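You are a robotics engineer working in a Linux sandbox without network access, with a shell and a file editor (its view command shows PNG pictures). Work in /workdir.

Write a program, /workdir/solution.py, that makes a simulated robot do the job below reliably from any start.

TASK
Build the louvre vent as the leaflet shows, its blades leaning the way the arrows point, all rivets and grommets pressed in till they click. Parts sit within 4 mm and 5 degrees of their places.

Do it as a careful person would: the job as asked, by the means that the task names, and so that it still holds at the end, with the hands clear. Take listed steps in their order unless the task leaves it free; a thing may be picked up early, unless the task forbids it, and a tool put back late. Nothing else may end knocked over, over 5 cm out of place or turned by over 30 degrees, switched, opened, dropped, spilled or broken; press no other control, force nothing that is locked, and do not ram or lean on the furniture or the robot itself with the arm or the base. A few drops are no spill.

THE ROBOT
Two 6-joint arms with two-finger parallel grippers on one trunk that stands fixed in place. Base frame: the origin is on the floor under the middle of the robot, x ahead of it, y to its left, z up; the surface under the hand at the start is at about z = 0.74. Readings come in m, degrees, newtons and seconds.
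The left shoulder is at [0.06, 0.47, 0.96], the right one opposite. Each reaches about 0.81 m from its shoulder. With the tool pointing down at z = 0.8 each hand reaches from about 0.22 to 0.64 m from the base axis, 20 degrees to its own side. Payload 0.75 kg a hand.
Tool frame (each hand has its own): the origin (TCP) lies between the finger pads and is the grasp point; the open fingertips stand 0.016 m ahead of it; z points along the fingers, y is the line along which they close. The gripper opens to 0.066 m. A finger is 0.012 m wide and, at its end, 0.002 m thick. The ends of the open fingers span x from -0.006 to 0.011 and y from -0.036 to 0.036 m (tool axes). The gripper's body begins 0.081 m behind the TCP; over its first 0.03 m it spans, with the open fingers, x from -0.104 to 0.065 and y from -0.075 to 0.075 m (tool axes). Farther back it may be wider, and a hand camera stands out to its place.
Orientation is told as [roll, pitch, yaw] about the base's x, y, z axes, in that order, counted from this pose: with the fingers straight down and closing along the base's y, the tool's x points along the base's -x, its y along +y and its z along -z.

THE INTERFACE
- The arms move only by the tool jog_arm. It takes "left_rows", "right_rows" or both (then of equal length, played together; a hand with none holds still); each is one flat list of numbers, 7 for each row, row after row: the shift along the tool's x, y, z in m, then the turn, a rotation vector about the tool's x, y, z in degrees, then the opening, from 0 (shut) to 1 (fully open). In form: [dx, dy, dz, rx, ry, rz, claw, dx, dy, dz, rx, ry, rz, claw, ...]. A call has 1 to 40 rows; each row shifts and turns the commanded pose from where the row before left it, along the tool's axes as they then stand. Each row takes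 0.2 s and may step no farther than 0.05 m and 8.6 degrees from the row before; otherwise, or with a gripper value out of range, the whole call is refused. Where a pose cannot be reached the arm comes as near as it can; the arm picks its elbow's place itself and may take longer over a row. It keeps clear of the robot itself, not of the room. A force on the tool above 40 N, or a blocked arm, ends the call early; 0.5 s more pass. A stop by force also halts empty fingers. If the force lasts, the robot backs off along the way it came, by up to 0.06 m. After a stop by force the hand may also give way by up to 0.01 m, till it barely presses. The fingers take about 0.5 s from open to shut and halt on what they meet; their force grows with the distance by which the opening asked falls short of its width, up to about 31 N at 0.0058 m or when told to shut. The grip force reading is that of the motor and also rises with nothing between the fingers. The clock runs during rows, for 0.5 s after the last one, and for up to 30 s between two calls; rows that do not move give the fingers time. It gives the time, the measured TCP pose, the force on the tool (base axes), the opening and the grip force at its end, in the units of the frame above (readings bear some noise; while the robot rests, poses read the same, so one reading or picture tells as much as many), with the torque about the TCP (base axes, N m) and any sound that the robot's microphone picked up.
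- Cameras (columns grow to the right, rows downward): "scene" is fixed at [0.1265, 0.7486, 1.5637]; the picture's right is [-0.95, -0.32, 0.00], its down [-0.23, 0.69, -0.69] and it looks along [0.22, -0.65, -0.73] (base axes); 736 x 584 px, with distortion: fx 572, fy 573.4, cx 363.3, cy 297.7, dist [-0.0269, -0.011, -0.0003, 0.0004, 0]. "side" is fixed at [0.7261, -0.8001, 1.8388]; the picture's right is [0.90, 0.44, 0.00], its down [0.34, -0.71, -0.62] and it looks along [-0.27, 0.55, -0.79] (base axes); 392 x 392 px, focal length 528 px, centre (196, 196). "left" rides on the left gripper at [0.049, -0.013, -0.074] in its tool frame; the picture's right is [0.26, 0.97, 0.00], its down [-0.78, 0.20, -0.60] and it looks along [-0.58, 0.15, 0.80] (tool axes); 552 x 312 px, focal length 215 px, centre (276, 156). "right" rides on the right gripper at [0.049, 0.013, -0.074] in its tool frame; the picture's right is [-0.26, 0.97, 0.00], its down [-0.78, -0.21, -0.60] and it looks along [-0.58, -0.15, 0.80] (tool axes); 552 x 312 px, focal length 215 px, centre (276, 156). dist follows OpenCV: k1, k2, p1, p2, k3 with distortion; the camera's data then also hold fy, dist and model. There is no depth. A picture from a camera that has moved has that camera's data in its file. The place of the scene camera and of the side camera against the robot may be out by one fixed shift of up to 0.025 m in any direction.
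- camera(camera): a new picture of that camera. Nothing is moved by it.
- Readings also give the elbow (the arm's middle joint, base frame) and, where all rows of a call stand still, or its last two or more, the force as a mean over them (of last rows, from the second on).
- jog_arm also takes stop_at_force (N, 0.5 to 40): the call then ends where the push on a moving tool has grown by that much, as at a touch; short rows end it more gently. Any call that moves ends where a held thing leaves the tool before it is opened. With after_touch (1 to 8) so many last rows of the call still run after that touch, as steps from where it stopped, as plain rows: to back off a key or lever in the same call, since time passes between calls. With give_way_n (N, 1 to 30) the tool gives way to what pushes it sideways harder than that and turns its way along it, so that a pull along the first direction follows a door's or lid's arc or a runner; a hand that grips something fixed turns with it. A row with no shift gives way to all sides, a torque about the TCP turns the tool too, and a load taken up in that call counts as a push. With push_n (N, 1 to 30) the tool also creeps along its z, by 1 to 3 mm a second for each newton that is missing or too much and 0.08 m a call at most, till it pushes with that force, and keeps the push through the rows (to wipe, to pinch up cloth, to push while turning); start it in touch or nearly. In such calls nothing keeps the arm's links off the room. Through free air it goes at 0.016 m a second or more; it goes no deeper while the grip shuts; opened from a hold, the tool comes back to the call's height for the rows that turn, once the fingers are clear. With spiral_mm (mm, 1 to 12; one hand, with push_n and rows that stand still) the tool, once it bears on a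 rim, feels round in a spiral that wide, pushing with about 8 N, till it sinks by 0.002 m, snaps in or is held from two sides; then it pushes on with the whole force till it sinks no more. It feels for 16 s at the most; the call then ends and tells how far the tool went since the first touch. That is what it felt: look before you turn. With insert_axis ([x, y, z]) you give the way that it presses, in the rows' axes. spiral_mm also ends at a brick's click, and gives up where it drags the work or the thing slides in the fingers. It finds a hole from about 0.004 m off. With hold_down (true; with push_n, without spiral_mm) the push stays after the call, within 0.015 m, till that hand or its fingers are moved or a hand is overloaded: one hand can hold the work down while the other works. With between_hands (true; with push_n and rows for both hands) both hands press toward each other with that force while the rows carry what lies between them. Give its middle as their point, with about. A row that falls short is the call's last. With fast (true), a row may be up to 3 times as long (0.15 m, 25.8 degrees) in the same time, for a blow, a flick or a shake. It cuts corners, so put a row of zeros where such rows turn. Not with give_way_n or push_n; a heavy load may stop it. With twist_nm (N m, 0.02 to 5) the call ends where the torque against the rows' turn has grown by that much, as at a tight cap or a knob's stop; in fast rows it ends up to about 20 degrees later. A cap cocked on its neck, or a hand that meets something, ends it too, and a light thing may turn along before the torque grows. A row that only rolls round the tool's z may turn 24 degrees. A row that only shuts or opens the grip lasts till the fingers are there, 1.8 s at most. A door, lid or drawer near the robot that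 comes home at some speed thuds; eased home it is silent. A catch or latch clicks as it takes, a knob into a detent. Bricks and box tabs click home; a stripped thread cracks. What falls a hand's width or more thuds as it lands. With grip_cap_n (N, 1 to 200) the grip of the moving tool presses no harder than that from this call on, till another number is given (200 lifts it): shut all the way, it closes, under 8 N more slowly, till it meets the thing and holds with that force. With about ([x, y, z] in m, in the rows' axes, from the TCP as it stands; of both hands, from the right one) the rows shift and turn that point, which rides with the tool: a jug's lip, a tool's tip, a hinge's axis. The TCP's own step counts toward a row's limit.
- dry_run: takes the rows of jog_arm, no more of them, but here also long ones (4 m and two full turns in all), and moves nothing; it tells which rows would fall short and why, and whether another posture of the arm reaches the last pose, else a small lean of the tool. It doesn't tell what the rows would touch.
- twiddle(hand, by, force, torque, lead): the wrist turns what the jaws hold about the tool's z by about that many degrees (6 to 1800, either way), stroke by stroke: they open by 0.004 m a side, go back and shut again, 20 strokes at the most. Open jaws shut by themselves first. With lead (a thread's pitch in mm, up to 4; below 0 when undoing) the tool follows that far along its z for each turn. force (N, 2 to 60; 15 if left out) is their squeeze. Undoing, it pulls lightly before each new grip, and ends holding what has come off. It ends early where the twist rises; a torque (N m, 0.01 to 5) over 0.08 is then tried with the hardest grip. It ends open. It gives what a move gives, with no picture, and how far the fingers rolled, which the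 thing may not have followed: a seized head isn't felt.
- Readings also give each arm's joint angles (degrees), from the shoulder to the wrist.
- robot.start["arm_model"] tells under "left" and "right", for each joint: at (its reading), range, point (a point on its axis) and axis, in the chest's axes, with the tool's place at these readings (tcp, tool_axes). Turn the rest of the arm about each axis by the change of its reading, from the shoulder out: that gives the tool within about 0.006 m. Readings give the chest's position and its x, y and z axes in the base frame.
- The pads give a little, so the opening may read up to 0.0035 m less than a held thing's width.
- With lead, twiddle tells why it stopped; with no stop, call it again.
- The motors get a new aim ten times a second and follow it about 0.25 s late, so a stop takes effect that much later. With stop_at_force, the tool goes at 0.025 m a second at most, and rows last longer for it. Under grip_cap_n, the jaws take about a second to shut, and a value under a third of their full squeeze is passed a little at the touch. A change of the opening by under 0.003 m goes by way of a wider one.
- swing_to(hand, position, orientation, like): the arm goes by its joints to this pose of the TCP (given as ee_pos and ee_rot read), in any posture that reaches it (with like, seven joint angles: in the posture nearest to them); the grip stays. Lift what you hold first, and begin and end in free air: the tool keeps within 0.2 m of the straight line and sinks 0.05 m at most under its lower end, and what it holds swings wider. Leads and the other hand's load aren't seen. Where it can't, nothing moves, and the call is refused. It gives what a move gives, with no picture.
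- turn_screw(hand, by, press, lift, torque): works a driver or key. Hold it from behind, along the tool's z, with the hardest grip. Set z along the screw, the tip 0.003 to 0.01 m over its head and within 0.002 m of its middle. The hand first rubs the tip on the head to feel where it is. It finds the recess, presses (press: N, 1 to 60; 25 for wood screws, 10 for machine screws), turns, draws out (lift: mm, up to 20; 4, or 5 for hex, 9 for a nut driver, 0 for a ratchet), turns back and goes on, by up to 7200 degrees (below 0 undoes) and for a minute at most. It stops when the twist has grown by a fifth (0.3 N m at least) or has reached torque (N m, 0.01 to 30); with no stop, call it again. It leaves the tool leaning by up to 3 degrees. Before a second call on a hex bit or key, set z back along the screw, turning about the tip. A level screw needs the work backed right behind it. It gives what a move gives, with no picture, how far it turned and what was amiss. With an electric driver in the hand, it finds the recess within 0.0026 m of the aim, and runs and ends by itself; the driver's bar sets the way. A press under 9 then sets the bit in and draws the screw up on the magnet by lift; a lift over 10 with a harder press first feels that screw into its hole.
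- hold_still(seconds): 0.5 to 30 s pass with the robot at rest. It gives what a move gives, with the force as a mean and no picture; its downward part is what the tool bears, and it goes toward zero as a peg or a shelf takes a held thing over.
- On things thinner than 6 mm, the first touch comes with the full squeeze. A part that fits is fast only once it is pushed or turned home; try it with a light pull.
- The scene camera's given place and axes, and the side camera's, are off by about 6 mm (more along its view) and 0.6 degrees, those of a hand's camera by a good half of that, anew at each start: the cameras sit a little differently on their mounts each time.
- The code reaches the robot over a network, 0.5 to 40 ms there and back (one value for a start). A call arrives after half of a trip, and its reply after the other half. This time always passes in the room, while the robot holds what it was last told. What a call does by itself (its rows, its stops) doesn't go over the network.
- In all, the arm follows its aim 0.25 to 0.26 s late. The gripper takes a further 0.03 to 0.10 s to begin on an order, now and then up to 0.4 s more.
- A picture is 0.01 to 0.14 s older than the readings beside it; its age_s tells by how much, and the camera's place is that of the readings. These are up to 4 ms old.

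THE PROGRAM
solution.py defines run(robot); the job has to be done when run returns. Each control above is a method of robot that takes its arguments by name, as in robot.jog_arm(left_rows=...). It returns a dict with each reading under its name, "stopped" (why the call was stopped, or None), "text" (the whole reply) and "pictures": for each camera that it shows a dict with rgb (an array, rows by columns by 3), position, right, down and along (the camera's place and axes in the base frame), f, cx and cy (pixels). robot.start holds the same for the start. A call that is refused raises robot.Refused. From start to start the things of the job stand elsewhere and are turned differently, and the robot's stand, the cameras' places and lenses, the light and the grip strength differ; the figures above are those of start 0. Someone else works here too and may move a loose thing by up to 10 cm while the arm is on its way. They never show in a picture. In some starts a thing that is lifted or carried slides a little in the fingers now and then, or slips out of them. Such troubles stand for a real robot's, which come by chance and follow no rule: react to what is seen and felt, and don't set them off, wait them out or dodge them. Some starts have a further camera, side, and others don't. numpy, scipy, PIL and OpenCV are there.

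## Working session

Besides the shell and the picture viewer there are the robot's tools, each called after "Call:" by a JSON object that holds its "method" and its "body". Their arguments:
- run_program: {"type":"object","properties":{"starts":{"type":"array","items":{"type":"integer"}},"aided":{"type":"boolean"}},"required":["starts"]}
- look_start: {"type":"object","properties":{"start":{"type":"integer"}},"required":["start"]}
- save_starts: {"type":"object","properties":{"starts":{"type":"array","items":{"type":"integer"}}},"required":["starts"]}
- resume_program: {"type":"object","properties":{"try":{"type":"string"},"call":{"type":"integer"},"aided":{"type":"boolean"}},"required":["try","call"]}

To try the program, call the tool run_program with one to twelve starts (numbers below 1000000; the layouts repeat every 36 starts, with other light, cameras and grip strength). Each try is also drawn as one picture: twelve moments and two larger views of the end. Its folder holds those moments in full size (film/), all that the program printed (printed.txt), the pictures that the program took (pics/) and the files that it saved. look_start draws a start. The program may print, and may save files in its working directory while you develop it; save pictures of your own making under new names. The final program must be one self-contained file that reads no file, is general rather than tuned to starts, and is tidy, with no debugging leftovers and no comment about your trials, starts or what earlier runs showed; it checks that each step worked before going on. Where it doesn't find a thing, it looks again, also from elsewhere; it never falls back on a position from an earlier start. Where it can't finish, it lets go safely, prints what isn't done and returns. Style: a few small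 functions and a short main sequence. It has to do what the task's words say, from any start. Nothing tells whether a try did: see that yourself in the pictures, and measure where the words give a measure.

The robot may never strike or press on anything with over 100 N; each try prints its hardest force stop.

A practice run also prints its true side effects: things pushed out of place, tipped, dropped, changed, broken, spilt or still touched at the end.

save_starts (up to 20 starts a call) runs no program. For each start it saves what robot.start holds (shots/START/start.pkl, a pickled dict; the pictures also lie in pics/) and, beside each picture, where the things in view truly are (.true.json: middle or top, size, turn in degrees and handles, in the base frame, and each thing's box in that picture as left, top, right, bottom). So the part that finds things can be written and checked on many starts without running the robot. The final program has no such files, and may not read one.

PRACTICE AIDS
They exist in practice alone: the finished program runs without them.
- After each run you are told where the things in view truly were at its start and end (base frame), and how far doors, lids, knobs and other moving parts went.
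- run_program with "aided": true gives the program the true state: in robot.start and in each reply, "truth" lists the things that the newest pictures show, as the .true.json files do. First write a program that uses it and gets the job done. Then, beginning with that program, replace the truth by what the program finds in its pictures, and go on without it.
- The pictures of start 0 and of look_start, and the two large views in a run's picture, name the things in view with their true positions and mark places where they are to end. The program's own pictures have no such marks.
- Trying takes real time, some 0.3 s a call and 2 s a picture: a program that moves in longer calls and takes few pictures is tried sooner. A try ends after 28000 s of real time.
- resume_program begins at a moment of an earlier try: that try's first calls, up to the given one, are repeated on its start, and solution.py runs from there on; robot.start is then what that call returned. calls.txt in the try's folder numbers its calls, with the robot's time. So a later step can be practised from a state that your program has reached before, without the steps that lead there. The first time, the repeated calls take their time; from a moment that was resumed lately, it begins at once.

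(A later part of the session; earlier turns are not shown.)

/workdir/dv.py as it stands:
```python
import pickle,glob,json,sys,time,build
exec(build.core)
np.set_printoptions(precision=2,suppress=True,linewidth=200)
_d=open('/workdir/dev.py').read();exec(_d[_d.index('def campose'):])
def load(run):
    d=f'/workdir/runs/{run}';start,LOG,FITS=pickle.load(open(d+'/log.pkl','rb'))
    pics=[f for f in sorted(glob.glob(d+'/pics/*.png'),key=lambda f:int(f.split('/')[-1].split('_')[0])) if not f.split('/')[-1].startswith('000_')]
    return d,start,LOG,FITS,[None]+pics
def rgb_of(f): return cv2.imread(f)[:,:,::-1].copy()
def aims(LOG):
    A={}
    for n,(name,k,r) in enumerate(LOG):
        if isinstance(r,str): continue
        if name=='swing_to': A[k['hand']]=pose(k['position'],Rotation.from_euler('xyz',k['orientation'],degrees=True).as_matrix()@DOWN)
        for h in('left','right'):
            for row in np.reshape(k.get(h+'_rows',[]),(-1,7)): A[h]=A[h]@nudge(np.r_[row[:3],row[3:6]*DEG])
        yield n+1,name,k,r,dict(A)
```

```bash
cd /workdir; cat src/j_hold.py
```

```text
# ---------------------------------------------------------------- choosing a grasp

GAPE, NEVER, TRIES = 10, 1000, 14
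Move = namedtuple("Move", "cost arm grasp seat turn")


def strain(arm, T):
    """What it costs the joints to take a pose and to come to it from above."""
    if T[2, 2] > -0.3:
        return NEVER
    margin = min(arm.margin(T), arm.margin(raised(T, 30)))
    return NEVER if margin < 0 else max(0, 12 - margin) ** 2 / 12 + abs(arm.joints(T)[5]) / 2 + 5 * abs(T[2, 1])


def easiest(arm, poses, opening, ignore):
    """The cost and the number of the best of some poses for the hand."""
    costs, best = [strain(arm, T) for T in poses], (NEVER, 0)
    for k in np.argsort(costs):
        if costs[k] >= best[0]:
            break
        room = arm.room(raised(poses[k], 3), opening * MM, ignore)
        best = min(best, (costs[k] + max(0, 4 - room) * 2 if room > 1 else NEVER, k))
    return best


def plan(cell, part, start, seats):
    """The cheapest way to take a part from the pose start to one of the seats with one grasp."""
    turns, best = part.kind.turns, Move(NEVER, None, None, None, None)
    for grasp, arm in itertools.product(part.kind.grasps, cell.arms):
        if grasp.cost >= best.cost:
            break
        taking, first = easiest(arm, [start @ T @ grasp.pose for T in turns], grasp.width + GAPE, [part])
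        for seat in seats if grasp.cost + taking < best.cost else ():
            goal = seat.pose(seat.steps[-1])
            placing, last = easiest(arm, [goal @ T @ grasp.pose for T in turns], grasp.width + 4, [part])
            cost = grasp.cost + taking + placing + seat.cost
            if cost < best.cost:
                best = Move(cost, arm, grasp._replace(pose=turns[first] @ grasp.pose), seat, turns[last] @ inv(turns[first]))
    return best


def holes(cell):
    """The rivets' holes in the kit's plate."""
    return [Seat(cell.board, at(-150, 189.9 + 55 * k, PLATE), straight(15, 7, 3, 0)) for k in range(4)]


def free(cell, part, seats):
    others = [thing.pose()[:3, 3] for thing in cell.things if thing is not part]
    return [seat for seat in seats if np.linalg.norm(others - seat.pose()[:3, 3], axis=1).min() > 0.025]


def rests(cell, part):
    """Free places where a part can be set down to be taken anew."""
    def rest(place, cost=0):
        return Seat(cell.board, place, straight(5, 0.5), "rough", cost)

    if not part.kind.is_pin:
        places = {SCREEN: [at(-186, 0, 46.5)], FRAME: [at(10, 275, 0) @ spin(Z, yaw) for yaw in (0, 90, -90)]}
        return [rest(place) for place in places.get(part.kind, ())]
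    spots, shape, upright = [at(-180, 125, 0), at(-180, -130, 0)], part.shape, part.pose()[2, 2]
    lying = [rest(spot @ at(0, 0, shape.radius) @ spin(Z, yaw) @ spin(Y, 90), 8) for spot in spots for yaw in (0, 90, 180, 270)]
    standing = [rest(spot @ at(0, 0, shape.stem), 2 if part.kind is GROMMET else 8) for spot in spots]
    return free(cell, part, lying * int(upright < 0.5) + (standing + holes(cell) * (part.kind is RIVET)) * int(upright > -0.5))


def next_move(cell, part, seats):
    """Plans the move to a seat or, where that is much easier, to a resting place on the way."""
    best = plan(cell, part, part.pose(), seats)
    for rest in rests(cell, part) if best.cost > 12 else ():
        first = plan(cell, part, part.pose(), [rest])
        if first.cost + 5 < best.cost:
            cost = first.cost + min(plan(cell, part, rest.pose(), seats).cost, 100) + 5
            best = first._replace(cost=cost) if cost < best.cost else best
    return best


# ---------------------------------------------------------------- picking up and putting down

def take_hold(arm, thing, grasp):
    """Shuts the fingers on a thing, steering by the hand's camera. Tells whether they hold it."""
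    def over(mm):
        return raised(thing.pose() @ grasp.pose, mm)

    arm.claw = (grasp.width + GAPE) * MM / FULL_OPENING
    arm.travel(over(55))
    for height, within in ((55, 6), (22, 2.5)):
        arm.settle(over(height), within)
        if not arm.look(thing):
            return False
        arm.settle(over(height), within / 1.5)
    arm.glide(over(0), 0.03)
    arm.settle(over(0), 1.0, 4)
    arm.grip(0)
    return grips(arm, grasp)


def grips(arm, grasp):
    return abs(arm.opening / MM - grasp.width + 1) < min(2.5, grasp.width / 2.5)


def pick(arm, part, grasp):
    if not take_hold(arm, part, grasp):
        part.lose(arm.cell)
        raise Trouble(f"the {part.name} is not where it was")
    arm.held, arm.undo = part, Move(0, arm, grasp, Seat(part.carrier, part.place.value, straight(18, 9, 0.5), "rough"), np.eye(4))
    place = inv(arm.pose()) @ part.pose()
    part.hand_over(arm, moved_doubt(inv(place) @ pose(FINGERTIP), doubt_of([1, 0.6, 1], [1.2, 2, 1])), place)
    arm.glide(raised(arm.pose(), 20), 0.04)


def observe(move):
    """Looks at the seat and at the held part, which may have slid between the fingers. Tells whether both were seen."""
    arm, part, carrier = move.arm, move.arm.held, move.seat.carrier
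    if not grips(arm, move.grasp):
        raise Trouble(f"the {part.name} slipped out of the hand")
    slide = moved_doubt(inv(part.place.value) @ pose(FINGERTIP), doubt_of([0.6, 0.05, 0.6], [0.1, 1.2, 0.1]))
    part.place.fade(1, slide)
    eyes = [arm] if arm.other().parked else [arm.other(), arm]
    seat_seen = any([eye.look(carrier) for eye in eyes])
    edge_on = part.kind is BLADE and len(eyes) > 1
    return any([eye.view.sees(part, (part.place, 50 * slide)) for eye in eyes[:2 - edge_on]]) and (seat_seen or move.seat.manner == "rough")


def tool_for(move, step):
    """The hand's pose that holds the part at a step on its way into the seat."""
    return move.seat.pose(step) @ move.turn @ inv(move.arm.held.place.value)


def lag(part, T, way):
    """By how many mm a part's worst corner lies short of the pose T, or beside it."""
    points = part.shape.surface()
    misses = (carry(part.pose(), points) - carry(T, points)) / MM
    return max((misses @ way).max(), 0.75 * np.linalg.norm(np.cross(misses, way), axis=1).max())


def advance(move, step):
    """Moves the held part on by a step, with a light push if need be. Tells whether it got there without catching."""
    arm, seat = move.arm, move.seat
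    for force in (0, 3):
        arm.glide(tool_for(move, step), 0.02, push=-seat.way() * force)
        if seat.manner == "watched":
            observe(move)
        if lag(arm.held, seat.pose(step) @ move.turn, seat.way()) < 2.8:
            return True
    return False


def enter(move):
    """Lines the held part up and moves it in. Where it catches, it is lifted and tried again a little aside."""
    arm, seat, first = move.arm, move.seat, move.seat.steps[0]
    arm.travel(raised(tool_for(move, first), 18))
    if seat.manner == "watched":
        watch(arm.other(), seat.pose(first)[:3, 3])
    observe(move)
    for attempt in range(TRIES):
        aside = at(*0.5 * np.sqrt(attempt) * np.array([np.cos(2.4 * attempt), np.sin(2.4 * attempt)]), 0)
        arm.settle(raised(tool_for(move, first), 1), 2)
        if not observe(move):
            raise Trouble(f"the {arm.held.name} is not seen over its place")
        arm.settle(tool_for(move, aside @ first), 0.8)
        for count, step in enumerate(seat.steps[1:], 1):
            if not advance(move, aside @ step):
                break
        else:
            return
        for step in reversed(seat.steps[:count]):
            arm.glide(tool_for(move, aside @ step), 0.04, push=np.zeros(3))
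    raise Trouble(f"the {arm.held.name} does not go in")


def press(move, T, forces, snaps):
    """Pushes toward the seat at a pose, harder and harder, till the count of snaps has risen, and then eases off."""
    arm, way = move.arm, move.seat.way()
    for force in forces:
        if arm.cell.snaps <= snaps:
            arm.glide(T, 0.03, push=-way * force)
    arm.glide(arm.pose(), push=-way)


def release(move):
    """Opens the fingers a little, draws them back and opens them wider."""
    arm, part = move.arm, move.arm.held
    expect(move, part)
    arm.held = None
    arm.grip(move.grasp.width + 5)
    arm.glide(pose(move.seat.way() * 30 * MM) @ arm.pose())
    arm.claw = (move.grasp.width + 25) * MM / FULL_OPENING
    arm.glide(raised(arm.pose(), 12))


def expect(move, part):
    """Takes a part to have dropped into its seat."""
    fall = np.linalg.norm(move.seat.steps[-1][:3, 3]) / MM
    part.hand_over(move.seat.carrier, doubt_of([1, 1, 1 + fall / 5], [1, 1, 0.7]), move.seat.place @ move.turn)
    move.arm.cell.jolt()


def thumb(move, part, T, forces, snaps):
    """Presses a part home with the shut fingertips. The hand would hold it there at the pose T."""
    def back(mm):
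        return pose(move.seat.way() * mm * MM) @ T

    arm = move.arm
    expect(move, part)
    top = next(mm for mm in range(3, 60) if part.shape.distance(carry(inv(part.pose()) @ back(mm), hand_points(0))) > 0)
    arm.grip(0)
    arm.settle(back(top + 5 + np.linalg.norm(move.seat.steps[-1][:3, 3]) / MM), 1.2)
    press(move, back(top - 1), forces, snaps)
    arm.claw = 0.2
    arm.glide(back(top + 35))


def sits(move, part):
    """Tells whether a part is seen in its seat."""
    eye = move.arm if move.arm.other().parked else move.arm.other()
    eye.look(part.carrier)
    seen = eye.view.sees(part)
    miss = gap(move.seat.pose() @ move.turn, part.pose())
    return seen and np.linalg.norm(miss[:3]) < 3.2 * MM and np.linalg.norm(miss[3:]) < 4 * DEG


def put(move):
    arm, part, cell, manner, snaps = move.arm, move.arm.held, move.arm.cell, move.seat.manner, move.arm.cell.snaps
    enter(move)
    home = tool_for(move, np.eye(4))
    if manner == "snaps":
        press(move, home, (5, 10, 16), snaps)
    release(move)
    if manner == "snaps" and cell.snaps <= snaps:
        thumb(move, part, home, (5, 12, 20, 28), snaps)
        if cell.snaps <= snaps:
            raise Trouble(f"the {part.name} does not click")
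    if not sits(move, part) and manner in ("plain", "watched"):
        thumb(move, part, home, (3,), snaps)
        if not sits(move, part):
            raise Trouble(f"the {part.name} does not sit in its place")


def bring(cell, part, seats):
    """Brings a part to one of the seats, by way of resting places if need be."""
    find(cell, part)
    for _ in range(4):
        move = next_move(cell, part, seats)
        if move.cost >= NEVER:
            break
        pick(move.arm, part, move.grasp)
        put(move)
        if move.seat in seats:
            return
    raise Trouble(f"the {part.name} could not be brought to its place")


# ---------------------------------------------------------------- when something goes amiss

def put_back(arm):
    """Returns the held part to where it was taken from, or at the least lets go of it close over that place."""
    move = arm.undo
    try:
        enter(move)
    except Trouble:
        arm.glide(tool_for(move, move.seat.steps[-1]), 0.02, push=np.zeros(3))
    release(move)


def clear_hands(cell):
    for arm in cell.arms:
        if arm.held and grips(arm, arm.undo.grasp):
            put_back(arm)
        elif arm.held:
            arm.held.lose(cell)
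            arm.held = None
        if arm.pose()[2, 3] < 0.9:
            arm.grip(arm.opening / MM + 5)
            arm.glide(raised(arm.pose(), 30))


def recover(cell):
    """Empties and lifts the hands, and makes sure of the board's place."""
    clear_hands(cell)
    if not look_at(cell, cell.housing.pose()[:3, 3], 0.3).sees(cell.housing):
        find_housing(cell, cell.board)


def insist(cell, step, *arguments):
    """Does a step, and begins it anew when it goes amiss."""
    for attempt in range(5):
        try:
            if attempt:
                recover(cell)
            return step(cell, *arguments)
        except Trouble as trouble:
            print(f"{trouble}; that was attempt {attempt + 1}")
            last = trouble
    raise last


# ---------------------------------------------------------------- sliding the board

SWERVE = 0.85
RAILS = [Grasp(grasp_at((x, side * 54.7, 6), lean), 14, cost) for x, lean, cost in ((-185, 0, 0), (-223, 20, 3)) for side in (-1, 1)]


def pull(arm, way):
    """Moves the gripped board along a level way, learning the force that it takes. Tells how far it went."""
    start, push, count = arm.pose(), 14 * unit(way), int(np.linalg.norm(way) / 0.008) + 1
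    for share in np.r_[np.arange(1, count + 1) / count, 1]:
        goal = pose(way * share) @ start
        arm.glide(goal, 0.04, push)
        push = np.clip(push + 800 * (goal - arm.pose())[:3, 3], [-26, -10, -4], [26, 10, 4])
    arm.relax()
    return (arm.pose() - start)[:3, 3] * [1, 1, 0]


def next_leg(cell, goal):
    """The arm, the rail and the way for the next stretch. Each rail turns the board a little, so they are used by turns."""
    way, askew, legs = (goal - cell.board.pose())[:3, 3], gap(cell.board.pose(), goal)[5], []
    riding = [thing for thing in cell.things if thing is cell.board or thing.carrier not in (None, cell.table)]
    for arm, rail in itertools.product(cell.arms, RAILS):
        mends = -np.sign(rail.pose[1, 3] * way[0]) * askew / SWERVE
        length = np.clip((abs(way[0]) + mends) / 2 + 0.004, min(0.02, abs(way[0])), min(0.07, abs(way[0])))
        leg, T = np.array([np.sign(way[0]) * length, np.clip(way[1], -0.05 * length, 0.05 * length), 0]), cell.board.pose() @ rail.pose
        cost = rail.cost + sum(easiest(arm, [end], rail.width + GAPE, ignore)[0] for end, ignore in ((T, []), (pose(leg) @ T, riding)))
        legs.append((cost - 300 * mends, arm, rail, leg))
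    cost, *leg = min(legs, key=lambda leg: leg[0])
    if cost > NEVER / 2:
        raise Trouble("no hand can slide the board")
    return leg


def slide_board(cell, goal, within):
    """Slides the board, with all that is on it, by the rails of its comb rack, to within so many mm of the pose goal()."""
    board = cell.board
    for _ in range(10):
        if abs(goal()[0, 3] - board.pose()[0, 3]) < within * MM:
            return
        arm, rail, leg = next_leg(cell, goal())
        if not take_hold(arm, board, rail):
            raise Trouble("the board was not gripped")
        moved, hold = pull(arm, leg), pose(rail.pose[:3, 3])
        arm.grip(rail.width + GAPE)
        swerve = hold @ spin(Z, -np.sign(hold[1, 3]) * SWERVE * moved[0] / DEG) @ inv(hold)
        board.place.value = inv(cell.table.pose()) @ pose(moved) @ board.pose() @ swerve
        board.loosen([2.5, 2.5, 0.1], [0.02, 0.02, 1.2], hold)
        arm.glide(raised(arm.pose(), 50))
        arm.claw = 1.0
        arm.move(raised(board.pose() @ grasp_at((-120, rail.pose[1, 3] / MM, 0), 20), 170))
        arm.look(board)
    raise Trouble("the board does not slide")
```

```bash
cd /workdir; cat debug.py; cat blk.sh lg.sh; cat tr.py; cat build.py; ls; ls -d */ | head -50
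```

```text
# ================================================================ development hooks
import pickle, time, traceback
np.set_printoptions(precision=1, suppress=True, linewidth=220)
LOG, TXT, FITS, NP = [], [], [], [0]
def say(*a):
    TXT.append(' '.join(str(x) for x in a))
def show6(e): return np.r_[e[:3] * 1e3, e[3:] / DEG].round(1)
class Spy:
    def __init__(s, robot): s.r = robot; s.start = robot.start; s.Refused = robot.Refused; s.n = 0; s.truth = robot.start.get('truth'); s.t = 0
    def __getattr__(s, name):
        def call(**k):
            s.n += 1
            try: r = getattr(s.r, name)(**k)
            except s.r.Refused as e: say('REFUSED', s.n, name, e); LOG.append((name, k, str(e))); raise
            LOG.append((name, k, {a: (b if a != 'pictures' else {c: {u: v for u, v in p.items() if u != 'rgb'} for c, p in b.items()}) for a, b in r.items()}))
            s.t = r.get('t', s.t)
            if name == 'camera': NP[0] += 1; s.truth = r.get('truth')
            else:
                extra = [l for l in r['text'].split('\n') if not l.startswith(('t:', 'left_', 'right_', 'chest', 'left joints', 'right joints'))]
                if extra or r['stopped']: say(f'  ! call {s.n} t{s.t}', r['stopped'], ' | '.join(extra)[:300])
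            return r
        return call
_fit, _match, _view, QS = View.fit, match, View.__init__, []
def match(*a):
    r = _match(*a); QS.append(r[2]); return r
def view_init(self, arm): _view(self, arm); self.number = NP[0]
View.__init__ = view_init
def fit(self, shape, function, others=(), loose=()):
    QS.clear(); a = function(); ok = _fit(self, shape, function, others, loose); b = function()
    name = next((t.name for t in self.cell.things if t.shape is shape), 'all')
    wide = ok and len(QS) > 1 and QS[1] > max(0.6, QS[0] + 0.11); q = QS[1] if wide else QS[0]
    FITS.append((self.number, self.arm.hand, name, q, a, b, self.arm.opening, self.arm.mount.value, None))
    if q > 0: say(f'    pic {self.number} {self.arm.hand[0]} {name} ' + ('WIDE ' if wide else '') + 'q' + '/'.join(f'{x:.2f}' for x in QS), show6(gap(a, b)))
    return ok
View.fit = fit
_best = View.best_of
def best_of(self, shape, poses, doubt, others=()):
    q, T = _best(self, shape, poses, doubt, others)
    if q > 0.5 or len(poses) > 1: say(f'    best pic {NP[0]} q{q:.2f}', None if T is None else (T[:3, 3] * 1e3, T[:3, 2].round(1), round(heading(T[:3, 0]))))
    return q, T
View.best_of = best_of
SPY = []
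def stamp(): return f'[call {SPY[0].n} t{SPY[0].t:.0f}]'
def traced(name, before=None, after=None):
    f = globals()[name]
    def g(*a, **k):
        if before: say(name, stamp(), before(*a, **k))
        try: r = f(*a, **k)
        except Trouble as e:
            if not hasattr(e, 'told'): e.told = 1; say('TROUBLE', stamp(), name, e)
            raise
        if after: say(name + ' ->', stamp(), after(r, *a, **k))
        return r
    globals()[name] = g
def lean_of(T): return round(np.arccos(np.clip(-T[2, 2], -1, 1)) / DEG)
traced('next_move', None, lambda m, cell, part, seats: f'{part.name} NO PLAN' if m.arm is None else f'{part.name} {m.arm.hand} cost {m.cost:.1f} lean {lean_of(part.pose() @ m.grasp.pose)}>{lean_of(m.seat.pose() @ m.turn @ m.grasp.pose)} from {(inv(cell.board.pose()) @ part.pose())[:3, 3] * 1e3} to {m.seat.place[:3, 3] * 1e3} final {m.seat in seats}')
traced('take_hold', None, lambda r, arm, thing, grasp: f'{r} {thing.name} opening {arm.opening * 1e3:.1f} err {show6(gap(thing.pose() @ grasp.pose, arm.pose()))} q {arm.q / DEG}')
traced('seek', lambda cell, *p: p[0].name, lambda r, cell, *p: [((inv(cell.board.pose()) @ x.pose())[:3, 3] * 1e3).round().tolist() + [round(float(x.pose()[2, 2]), 1), round(heading(x.pose()[:3, 0]))] for x in p])
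traced('next_leg', None, lambda r, cell, goal: f'{r[0].hand} rail {r[1].pose[:3, 3] * 1e3} leg {r[2] * 1e3} left {show6(gap(cell.board.pose(), goal))}')
traced('pull', None, lambda r, arm, way: f'{r * 1e3} F {arm.force}')
traced('slide_board', None, lambda r, cell, goal, w: f'{show6(gap(cell.board.pose(), goal()))} board {cell.board.pose()[:3,3]*1e3} {heading(cell.board.pose()[:3,0]):.1f}')
traced('sits', None, lambda r, move, part: f'{r} {part.name} {show6(gap(move.seat.pose() @ move.turn, part.pose()))}')
traced('orient', None, lambda r, cell, thing, mark: f'{thing.name} {heading(thing.pose()[:3,0]):.0f}')
traced('thumb', lambda *a: '')
for n in ('pick', 'put', 'press', 'find_housing', 'bring', 'slide_board'): traced(n)
for n in ('recover', 'put_back'): traced(n, lambda *a: '')
_lag, _advance, _odds, MOVE = lag, advance, View.odds, []
def miss_of(move, step):
    A, B = move.seat.pose(step), move.arm.held.pose() @ inv(move.turn); R = move.seat.carrier.pose()[:3, :3]
    return np.r_[(B - A)[:3, 3] @ R * 1e3, A[:3, :3] @ gap(A, B)[3:] @ R / DEG].round(1)
def lag(part, T, way):
    r = _lag(part, T, way); move, step = MOVE
    say(f'  at {np.linalg.norm(step[:3, 3]) * 1e3:.0f} lag {r:.1f}', miss_of(move, step), 'F', move.arm.force.round()); return r
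def advance(move, step):
    aside = step @ inv(move.seat.steps[1])
    if abs(aside[2, 3]) < 1e-5 and np.abs(aside[:3, 3]).max() < 0.0022 and np.abs(aside[:3, :3] - np.eye(3)).max() < 1e-4:
        say('  lined', stamp(), miss_of(move, move.seat.steps[0]), 'aside', aside[:2, 3] * 1e3, 'waist', round(heading(move.arm.pose()[:3, 3] - SHOULDERS[move.arm.hand])))
    MOVE[:] = move, step; return _advance(move, step)
def odds(self, thing, turned):
    r = _odds(self, thing, turned); say(f'    odds {r:.1f}'); return r
View.odds = odds
def truth_of(cell, thing, centre):
    p = carry(thing.pose(), np.array(centre) * MM)
    T = [t for t in cell.robot.truth or [] if thing.name in t['name']]
    if T:
        t = min(T, key=lambda t: np.linalg.norm(t['centre'] - p)); say('  truth', thing.name, (t['centre'] - p) * 1e3, t['yaw'], t['tilt'])
_print = print
def print(*a): say('PRINT', *a); _print(*a)
def guarded(main):
    def run(robot):
        t0 = time.process_time(); spy = Spy(robot); SPY[:] = [spy]
        try: main(spy)
        except Exception: say(traceback.format_exc()[-900:]); print(traceback.format_exc()[-120:])
        open('log.txt', 'w').write('\n'.join(TXT) + '\n')
        pickle.dump(({k: v for k, v in robot.start.items() if k != 'pictures'}, LOG, FITS), open('log.pkl', 'wb'))
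        print('calls', spy.n, 'pics', NP[0], 'sim', spy.t, 'cpu', round(time.process_time() - t0))
    return run
blk () 
{ 
    ./lg.sh $1 | awk -v k="$2" -v n=$3 '/^next_move/{if($0~k)c++; else if(c>=n)c=99} c==n' | sed 's/lined \[[0-9]* t[0-9]*\]/L/; s/^ at //'
}
#!/bin/bash
# lg.sh run [from-pattern] : short log
sed -n "/${2:-.}/,\$p" runs/$1/log.txt | grep -v -e "^    pic [0-9]* . [a-z]* q0.[5-9]" -e "^    best" -e "^seek \[" -e "^    pic .* comb q" -e "heard: snap$" -e "^next_leg" -e "^pull" -e odds -e "None stops so far" -e "^    pic .* \(all\|housing\|board\) q" | sed '/^Traceback/,$d; /File "/,$d' | sed 's/  */ /g; s/\[ /[/g; s/ \]/]/g; s/-0\. /0 /g; s/-0\.\]/0]/g; s/\. / /g; s/\.\]/]/g; s/\[call /[/; s/ -> / /; s/ ! call / !/; s/ waist.*//; s/ aside \[0 0\]//; s/ q \[.*//' | cut -c1-170
# tr.py run a b : truth of blades near the housing, in the combs' frame, at each picture between calls a and b
exec(open('dv.py').read())
run,a,b=sys.argv[1],int(sys.argv[2]),int(sys.argv[3]);name=sys.argv[4] if len(sys.argv)>4 else 'blade'
d,start,LOG,FITS,pics=load(run);last=set();p=0;C=None
for n,(nm,k,r) in enumerate(LOG,1):
    if nm!='camera' or isinstance(r,str): continue
    p+=1;T=r['truth'];c=sorted([t['centre'] for t in T if 'comb' in t['name']],key=lambda v:v[1])
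    if len(c)==2: c=np.array(c);C=pose([*c.mean(0)[:2],.752])@spin(Z,heading(c[1]-c[0])-90)
    if a<=n<=b and C is not None:
        now=[(tuple((carry(inv(C),t['centre'])*1e3).round(1).tolist()),t['yaw'],t['tilt']) for t in T if name in t['name']]
        new=[x for x in now if not any(np.abs(np.subtract(x[0],y[0])).max()<.9 and x[1:]==y[1:] for y in last)]
        new=[x for x in new if x[0][2]>40 and x[0][2]!=52]
        if new: print(n,'pic',p,k['camera'][0],*[str(x).replace('.0','') for x in new])
        last=now+[y for y in last if len(now)<6 and abs(y[0][2]-52)<1]
import glob,sys
core=''.join(open(f).read() for f in sorted(glob.glob('/workdir/src/*.py')))
if __name__=='__main__':
    s=core
    if len(sys.argv)>1: s+=open('/workdir/debug.py').read()+(open(sys.argv[1]).read() if sys.argv[1]!='dev' else '')+'\nrun = guarded(run)\n'
    compile(s,'solution.py','exec');open('/workdir/solution.py','w').write(s);print(len(s.split('\n')),'lines')
P.pkl
arm0.py
ba0.pkl
ba0.py
ba1.py
blk.sh
body.py
build.py
cams34.pkl
cl.py
crop.py
debug.py
dev.py
dims.py
dv.py
ed.py
fake.py
fing.py
geo.py
kin.py
lg.sh
loc6.pkl
model0.py
mont.py
offl.py
pics
runs
sh.py
shots
show.py
solution.py
src
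start0
summ.py
t.py
t1.py
t10.py
t11.py
t12.py
t13.py
t14.py
t15.py
t16.py
t17.py
t18.py
t19.py
t2.py
t20.py
t3.py
t4.py
t5.py
t6.py
t7.py
t8.py
t9.py
tmp
tr.py
truth.py
v34
pics/
runs/
shots/
src/
start0/
tmp/
v34/
```

```bash
cd /workdir; source blk.sh; blk 014_start61 frame 1 | cut -c1-130 | head -70; echo ......; blk 014_start0 frame 1 | cut -c1-130 | head -40
```

```text
next_move [620 t1050] frame left cost 11.4 lean 18>20 from [36.4 364.9 -2.1] to [0 0 53] final True
take_hold [630 t1073] True frame opening 22.3 err [0.1 0.8 0.8 0.1 0 0]
 pic 214 r frame WIDE q0.44/0.71 [12.7 0.2 0.3 0 -0.2 0.1]
 L [0 0.1 -0.4 -0.1 0.1 0]
5 lag 8.1 [1.6 -0.3 6 -0.3 -0.9 -0.2] F [-1 2 6]
5 lag 3.1 [1.5 1 2.1 -0.1 -0.5 -0.2] F [-3 4 5]
 L [-0.7 0 -0.6 0.1 0 -0.1] aside [-0.4 0.3]
5 lag 5.4 [0.1 -0.8 4.2 -0.2 -0.5 -0.2] F [-4 6 6]
5 lag 5.0 [0.3 0 2.5 0 -1.3 -0.4] F [-3 4 3]
 L [-1.1 -0.6 -0.8 0.1 0.1 -0.2] aside [0.1 -0.7]
5 lag 9.5 [0.6 -1 7.5 -0.6 -0.6 0] F [-3 2 9]
5 lag 4.9 [0.2 0.5 3.3 0 -0.9 -0.1] F [-6 8 6]
 L [0 0.4 -0.2 -0.1 0 0.1] aside [0.5 0.7]
5 lag 5.0 [-0.5 -0.4 2.6 -0.1 -1.2 -0.3] F [-2 -1 3]
5 lag 5.0 [-0.4 0 1.5 0.1 -1.9 -0.3] F [-7 8 2]
 L [-1.2 -0.3 -0.8 0 0.1 -0.1] aside [-1 -0.2]
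6 lag 6.3 [0.3 -0.8 5 -0.4 -0.3 -0.1] F [-4 4 5]
6 lag 5.0 [0.6 0.2 2.8 -0.1 -1.1 -0.1] F [2 -2 5]
 L [0.9 -0.2 -0.9 0.1 0.2 -0.2] aside [0.9 -0.6]
5 lag 9.7 [0.8 -1.4 7.7 -0.4 -0.7 -0.3] F [0 1 9]
5 lag 1.8 [-0.2 1.8 -0.5 0.3 0 -0.2] F [-4 3 2]
2 lag 2.5 [-1.3 1.3 2 0.1 0.2 -0.2] F [-9 10 4]
1 lag 4.9 [-0.3 1.3 4.4 0.1 -0.2 -0.4] F [-8 10 9]
1 lag 4.9 [0.1 1.6 4.2 0.1 -0.3 -0.2] F [-5 8 10]
 L [0.2 1.5 0.9 0.1 -0.1 0.1] aside [-0.3 1.2]
5 lag 6.2 [1.6 -1.8 4.6 -0.4 -0.5 0] F [-1 1 6]
5 lag 4.8 [1.4 -0.9 2.5 -0.1 -1.2 -0.2] F [0 -1 4]
 L [-0.5 -1.3 1.3 0 0.2 -0.2] aside [-0.6 -1.2]
6 lag 12.1 [1.4 -2.5 9.8 -0.7 -0.6 0] F [-3 2 11]
6 lag 12.1 [1.4 -2.5 9.6 -0.7 -0.7 -0.1] F [-6 6 10]
 L [2.2 0.3 0.7 -0.1 -0.2 0.1] aside [1.3 0.5]
5 lag 2.1 [0.4 0.4 1.2 -0.1 -0.4 -0.1] F [-1 2 1]
2 lag 2.2 [-2 0.6 2 0 -0.1 -0.4] F [-10 10 4]
1 lag 4.2 [-1.7 0.6 3.9 0 -0.1 -0.3] F [-9 10 6]
1 lag 4.2 [-1.4 0.6 3.9 0 -0.1 -0.3] F [-8 10 8]
 L [-2.2 0.6 -0.9 0.2 0.2 0] aside [-1.4 0.6]
6 lag 5.8 [1.5 -1.2 4.2 -0.3 -0.5 -0.1] F [-4 6 4]
6 lag 4.6 [1.7 0.2 1.9 0 -1.5 -0.2] F [-1 0 4]
 L [-0.1 -2 1.2 -0.2 -0.1 -0.1] aside [0.7 -1.4]
5 lag 12.2 [0 -1.6 9.9 -0.7 -0.6 -0.1] F [-5 5 8]
5 lag 11.0 [0.2 -1.4 9.4 -0.5 -0.4 0.1] F [-5 5 9]
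 L [-0.6 1.2 0 0 0.1 -0.1] aside [0.5 1.6]
5 lag 4.8 [-0.3 -0.1 0.9 0 -2.1 -0.2] F [-4 4 1]
5 lag 5.3 [-0.3 -0.2 0.6 -0.1 -2.5 -0.3] F [-6 6 1]
 L [-2 -0.5 0.3 0 0 0] aside [-1.5 -0.9]
6 lag 6.8 [-0.1 -0.5 5.4 -0.4 -0.3 -0.1] F [-1 1 10]
6 lag 5.2 [0.5 0.4 3.6 -0.1 -0.7 -0.1] F [-8 9 4]
 L [1.3 -0.7 0.8 0 0.2 0] aside [1.8 -0.4]
5 lag 7.9 [1 -0.9 6.1 -0.5 -0.6 0.1] F [-1 2 10]
5 lag 5.6 [0.7 -0.7 5.2 -0.2 0 -0.1] F [-9 10 7]
TROUBLE [826 t1260] put the frame does not go in
PRINT the frame does not go in; that was attempt 1
recover [826 t1260] 
put_back [826 t1260] 
 L [-1.6 0.2 -0.7 0 0 -0.2]
9 lag 0.7 [-0.7 0.3 -2.1 0 0.3 -0.1] F [-6 1 1]
0 lag 0.8 [-0.4 -0.5 -1 -0.1 0.2 -0.2] F [0 0 3]
......
next_move [898 t1352] frame left cost 7.2 lean 10>10 from [1.7 365.3 0] to [0 0 53] final True
take_hold [906 t1372] True frame opening 22.5 err [-0.5 0 0.6 0.1 0 0.3]
 L [0.3 0.1 -0.1 0 -0.3 -0.1]
5 lag 4.8 [0.7 -0.7 3.4 -0.3 -0.5 -0.1] F [1 0 7]
5 lag 5.0 [0.7 -0.8 3.4 -0.3 -0.5 -0.1] F [-2 1 9]
 L [-0.2 0.4 -0.7 0 0.1 -0.1] aside [-0.4 0.3]
5 lag 5.4 [1.7 -1.5 3.6 -0.4 -0.6 -0.1] F [0 0 9]
5 lag 4.9 [1.1 -1.3 3.3 -0.2 -0.6 -0.2] F [-4 4 6]
 L [0.1 -1 1.1 0 0 0.1] aside [0.1 -0.7]
5 lag 6.1 [1 -1.9 4.3 -0.6 -0.4 -0.1] F [0 0 7]
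5 lag 6.0 [1 -1.8 4.2 -0.5 -0.5 -0.1] F [-2 2 8]
 L [0.4 0.5 0.5 0.1 0 -0.1] aside [0.5 0.7]
5 lag 5.1 [0.5 0.5 1.2 -0.3 -1.8 0.2] F [-1 0 2]
5 lag 4.4 [0.2 0.6 -0.7 -0.1 -2.7 0.1] F [-5 5 1]
 L [-0.8 -0.6 0.4 -0.1 0 0] aside [-1 -0.2]
6 lag 4.5 [1.4 -0.7 3.3 -0.2 -0.5 0] F [1 0 10]
6 lag 4.7 [1.4 -0.7 3.2 -0.2 -0.6 0] F [1 -1 12]
 L [0.6 -0.4 -0.8 0.2 0.1 -0.1] aside [0.9 -0.6]
5 lag 5.5 [0.7 -0.2 3.5 -0.4 -0.6 0.5] F [-3 1 5]
5 lag 4.5 [0.9 -0.5 3 -0.1 -0.7 0.4] F [-4 5 4]
 L [0.3 0.7 -0.1 0.2 0.3 0.2] aside [-0.3 1.2]
5 lag 5.3 [0.7 0.4 0.9 -0.3 -2.1 0] F [-2 2 2]
5 lag 4.2 [0.9 0 0.6 -0.1 -1.9 0.1] F [-7 8 1]
 L [-0.6 -1.2 0 -0.1 0 0] aside [-0.6 -1.2]
6 lag 4.4 [1.4 -0.4 3 -0.1 -0.6 0.1] F [1 0 8]
6 lag 4.6 [1.4 -0.6 3.2 -0.2 -0.6 0] F [-8 6 2]
 L [1.3 1.2 -1.2 0.1 0.1 0.2] aside [1.3 0.5]
5 lag 4.2 [-0.5 0.4 1.7 -0.1 -1.2 0] F [-2 2 3]
5 lag 4.2 [-0.3 0.3 2 0 -1.2 -0.2] F [-9 8 4]
 L [-1.3 0.8 0.6 0 -0.1 0] aside [-1.4 0.6]
6 lag 4.4 [1.1 -0.5 0.7 -0.1 -1.9 0] F [0 0 2]
6 lag 4.2 [1.1 -0.5 0.6 -0.1 -1.8 0] F [-7 7 2]
 L [1.1 -1.1 -1.1 0 -0.2 0] aside [0.7 -1.4]
5 lag 5.1 [0.5 -0.5 3.3 -0.4 -0.6 0.1] F [2 0 9]
5 lag 4.7 [0.4 -0.5 3 -0.4 -0.6 0] F [-8 7 3]
 L [0.3 1.8 0.8 0.1 0.2 0.1] aside [0.5 1.6]
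5 lag 5.0 [1.4 -0.8 3.1 -0.3 -0.7 0.3] F [-4 4 3]
5 lag 4.8 [1.4 -0.7 2.9 -0.3 -0.8 0.2] F [-9 6 4]
 L [-0.8 -1.2 -1.5 0.1 0 0.1] aside [-1.5 -0.9]
6 lag 3.9 [1.1 -0.6 2.7 -0.3 -0.4 0.3] F [4 -2 8]
```

```bash
cd /workdir; cat dv.py sh.py cl.py summ.py; ls runs runs/014_start61
```

```text
import pickle,glob,json,sys,time,build
exec(build.core)
np.set_printoptions(precision=2,suppress=True,linewidth=200)
_d=open('/workdir/dev.py').read();exec(_d[_d.index('def campose'):])
def load(run):
    d=f'/workdir/runs/{run}';start,LOG,FITS=pickle.load(open(d+'/log.pkl','rb'))
    pics=[f for f in sorted(glob.glob(d+'/pics/*.png'),key=lambda f:int(f.split('/')[-1].split('_')[0])) if not f.split('/')[-1].startswith('000_')]
    return d,start,LOG,FITS,[None]+pics
def rgb_of(f): return cv2.imread(f)[:,:,::-1].copy()
def aims(LOG):
    A={}
    for n,(name,k,r) in enumerate(LOG):
        if isinstance(r,str): continue
        if name=='swing_to': A[k['hand']]=pose(k['position'],Rotation.from_euler('xyz',k['orientation'],degrees=True).as_matrix()@DOWN)
        for h in('left','right'):
            for row in np.reshape(k.get(h+'_rows',[]),(-1,7)): A[h]=A[h]@nudge(np.r_[row[:3],row[3:6]*DEG])
        yield n+1,name,k,r,dict(A)
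# sh.py run cols scale picnos... : pictures with fitted outlines
exec(open('dv.py').read())
d,start,LOG,FITS,pics=load(sys.argv[1]);S={'board':board_shape(),'housing':housing_shape(),**{k.name:k.shape for k in(GROMMET,RIVET,SCREEN,COMB,BLADE,FRAME)}}
ims=[]
for a in sys.argv[4:]:
    n=int(a.rstrip('r'));F=[f for f in FITS if f[0]==n and f[2] in S and a[-1]!='r'];rgb=rgb_of(pics[n])
    im=draw(rgb,[(S[f[2]].seen_from(inv(f[5])[:3,3]),f[5]) for f in F],finger_mask(F[0][7],F[0][6]) if F else None,s=float(sys.argv[3]),gamma=.65)
    cv2.putText(im,f'{n} '+' '.join(f'{f[2]}{f[3]:.2f}' for f in F),(3,14),0,.5,(0,255,255));ims.append(im)
sheet(ims,int(sys.argv[2]))
exec(open('dv.py').read())
run,a,b=sys.argv[1],int(sys.argv[2]),int(sys.argv[3])
d,start,LOG,FITS,pics=load(run)
for n,name,k,r,A in aims(LOG):
    if a<=n<=b and name!='camera':
        h=k.get('hand') or ('left' if 'left_rows' in k else 'right');T=toolpose(h,r)
        extra=[l for l in r['text'].split('\n') if not l.startswith(('t:','left_','right_','chest','left joints','right joints'))]
        print(n,h[0],len(k.get(h+'_rows',[]))//7,round(r['t']),(T[:3,3]*1e3).round(),'z',T[:3,2].round(2),'wrist',(carry(T,-.2*Z)*1e3).round(),'op',round(r[h+'_opening']*1e3,1),'F',np.round(r[h+'_wrist_force']),np.round(r[h+'_joint angles']),' '.join(extra)[-75:])
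import re,sys,glob
run,kind=sys.argv[1],sys.argv[2]
for d in sorted(glob.glob(f'runs/{run}_start*'),key=lambda s:int(s.split('start')[-1])):
    out=[];cur=None
    for l in open(d+'/log.txt'):
        if l.startswith('next_move'):
            cur=kind in l
            if cur and 'NO PLAN' not in l and (not out or out[-1][2:]): out.append('|'+re.search(r'(left|right)',l).group(1)[0])
        elif not cur or not out: continue
        elif l.startswith('take_hold') and 'board' not in l: out[-1]+='('+re.search(r'opening (\S+)',l).group(1)+')'
        elif l.startswith('  lined'): out[-1]+='*'
        elif l.startswith('thumb'): out[-1]+='T'
        elif 'heard' in l: out[-1]+='s' if 'snap' in l else 'P'
        elif l.startswith('TROUBLE'): out[-1]+='!'
        elif l.startswith('sits'):
            v=[float(x) for x in l[l.rindex('[')+1:l.rindex(']')].split()];out[-1]+=f" {'' if 'True' in l else 'F'}{v[0]:.0f},{v[2]:.0f}"
    print(d.split('start')[-1],' '.join(out))
runs:
003_start0
004_start34
005_start4
006_start15
006_start18
006_start21
006_start7
007_start7
008_start15
009_start15
010_start7
011_start15
011_start34
011_start35
011_start4
012_start0
012_start13
012_start22
012_start26
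012_start3
012_start34
012_start6
012_start8
013_start0
013_start13
013_start15
013_start22
013_start26
013_start3
013_start34
013_start8
014_start0
014_start13
014_start2
014_start22
014_start26
014_start3
014_start34
014_start47
014_start6
014_start61
014_start66
014_start8

runs/014_start61:
calls.txt
film
film.png
log.pkl
log.txt
pics
printed.txt
solution.py
```

```bash
cd /workdir; export OMP_NUM_THREADS=1 OPENBLAS_NUM_THREADS=1; sed -n '/^next_move.*frame/,$p' runs/014_start61/log.txt | head -60 | cut -c1-120; python3 sh.py 014_start61 2 1.6 216 217 218 219
```

```text
next_move -> [call 620 t1050] frame left cost 11.4 lean 18>20 from [ 36.4 364.9  -2.1] to [ 0.  0. 53.] final True
    pic 212 l all q0.64 [-0.  -0.8  1.3 -0.2 -0.  -0. ]
    pic 212 l frame q0.72 [ 4.2  8.1  1.2 -0.2  0.  -5.2]
    pic 213 l all q0.64 [-0.  -0.1  0.1  0.  -0.  -0. ]
    pic 213 l frame q0.70 [-0.1  0.3 -1.1 -0.5  0.1 -0.2]
take_hold -> [call 630 t1073] True frame opening 22.3 err [ 0.1  0.8  0.8  0.1 -0.  -0. ] q [  2.1  29.1 113.3  15.9  20
    pic 214 r all q0.68 [ 0.7 -1.4 -0.2  0.   0.  -0.1]
    pic 214 r comb q0.63 [ 0.6  0.3 -0.1  0.1  0.1  0.4]
    pic 214 r comb q0.58 [ 0.  -0.1 -0.1 -0.  -0.   0. ]
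    pic 214 r housing q0.67 [ 0.1  0.2 -0.1  0.   0.  -0. ]
    pic 215 l all q0.71 [ 0.6 -0.6 -0.4 -0.  -0.1 -0. ]
    pic 215 l comb q0.65 [-0.1  0.  -0.   0.   0.1 -0. ]
    pic 215 l housing q0.66 [ 0. -0. -0.  0.  0. -0.]
    pic 214 r frame WIDE q0.44/0.71 [12.7  0.2  0.3 -0.  -0.2  0.1]
    pic 215 l frame q0.69 [ 0.2  0.5 -0.6  0.  -0.5 -0.3]
    pic 216 r all q0.67 [ 0.1  0.1 -0.1 -0.  -0.  -0. ]
    pic 216 r comb q0.63 [ 0.  -0.1 -0.1 -0.  -0.   0. ]
    pic 216 r housing q0.59 [ 0.1  0.1 -0.  -0.  -0.   0. ]
    pic 217 l all q0.71 [-0.1  0.1 -0.3  0.   0.1  0.1]
    pic 217 l comb q0.53 [-0.1  0.  -0.1 -0.   0.   0. ]
    pic 217 l housing q0.73 [ 0.  -0.1 -0.   0.   0.  -0. ]
    pic 216 r frame q0.72 [-0.1  0.  -0.5  0.1  0.1  0.1]
    pic 217 l frame q0.72 [ 0.   0.   0.1  0.1 -0.1 -0.1]
  lined [call 640 t1094] [ 0.   0.1 -0.4 -0.1  0.1  0. ] aside [0. 0.] waist -47
    pic 218 r all q0.69 [ 0.   0.1  0.1  0.   0.  -0. ]
    pic 218 r comb q0.61 [ 0.1  0.  -0.1 -0.  -0.  -0. ]
    pic 218 r housing q0.63 [ 0.   0.1  0.   0.  -0.   0. ]
    pic 219 l all q0.69 [-0.   0.1 -0.4  0.   0.   0. ]
    pic 219 l housing q0.69 [ 0.  -0.1  0.   0.   0.  -0. ]
    pic 218 r frame q0.71 [-0.2  0.1 -0.  -0.  -0.1  0. ]
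    pic 219 l frame q0.72 [ 0.   0.   0.1  0.  -0.  -0. ]
  at 5 lag 8.1 [ 1.6 -0.3  6.  -0.3 -0.9 -0.2] F [-1.  2.  6.]
    pic 220 r all q0.68 [ 0.   0.   0.1  0.   0.  -0. ]
    pic 220 r comb q0.60 [ 0.  0. -0. -0. -0. -0.]
    pic 220 r housing q0.62 [ 0.1  0.1  0.1  0.  -0.  -0. ]
    pic 221 l all q0.70 [ 0.2 -0.  -0.   0.   0.   0. ]
    pic 221 l housing q0.69 [ 0.  -0.1  0.   0.   0.  -0. ]
    pic 220 r frame q0.72 [-0.   0.1 -0.1 -0.  -0.   0. ]
    pic 221 l frame q0.72 [ 0.  -0.   0.1  0.   0.  -0. ]
  at 5 lag 3.1 [ 1.5  1.   2.1 -0.1 -0.5 -0.2] F [-3.  4.  5.]
    pic 222 r all q0.68 [-0.  -0.2 -0.1 -0.   0.  -0. ]
    pic 222 r comb q0.62 [ 0.  -0.  -0.1 -0.  -0.   0. ]
    pic 222 r housing q0.63 [ 0.  0. -0. -0.  0.  0.]
    pic 223 l all q0.70 [-0.1  0.2 -0.3  0.   0.   0. ]
    pic 223 l comb q0.59 [-0.  0. -0. -0.  0.  0.]
    pic 223 l housing q0.69 [-0. -0. -0. -0.  0. -0.]
    pic 222 r frame q0.70 [-0.  -0.1 -1.   0.1  1.2 -0. ]
    pic 223 l frame q0.72 [-0.   0.   0.1  0.   0.  -0. ]
  lined [call 653 t1106] [-0.7 -0.  -0.6  0.1  0.  -0.1] aside [-0.4  0.3] waist -47
    pic 224 r all q0.68 [ 0.  -0.1  0.  -0.  -0.  -0. ]
    pic 224 r comb q0.59 [ 0.  0. -0.  0. -0.  0.]
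    pic 224 r housing q0.63 [ 0.  0.  0.  0. -0. -0.]
    pic 225 l all q0.69 [ 0.1 -0.2 -0.1 -0.  -0.   0. ]
    pic 225 l housing q0.69 [-0.  -0.1 -0.  -0.   0.  -0. ]
    pic 224 r frame q0.71 [-0.1  0.  -0.2 -0.   0.   0. ]
    pic 225 l frame q0.73 [ 0.  -0.   0.1  0.  -0.  -0. ]
  at 5 lag 5.4 [ 0.1 -0.8  4.2 -0.2 -0.5 -0.2] F [-4.  6.  6.]
    pic 226 r all q0.68 [-0.  -0.   0.1  0.  -0.  -0. ]
    pic 226 r comb q0.61 [ 0.  0. -0. -0. -0.  0.]
    pic 226 r housing q0.61 [ 0.  0.  0.  0. -0. -0.]
```

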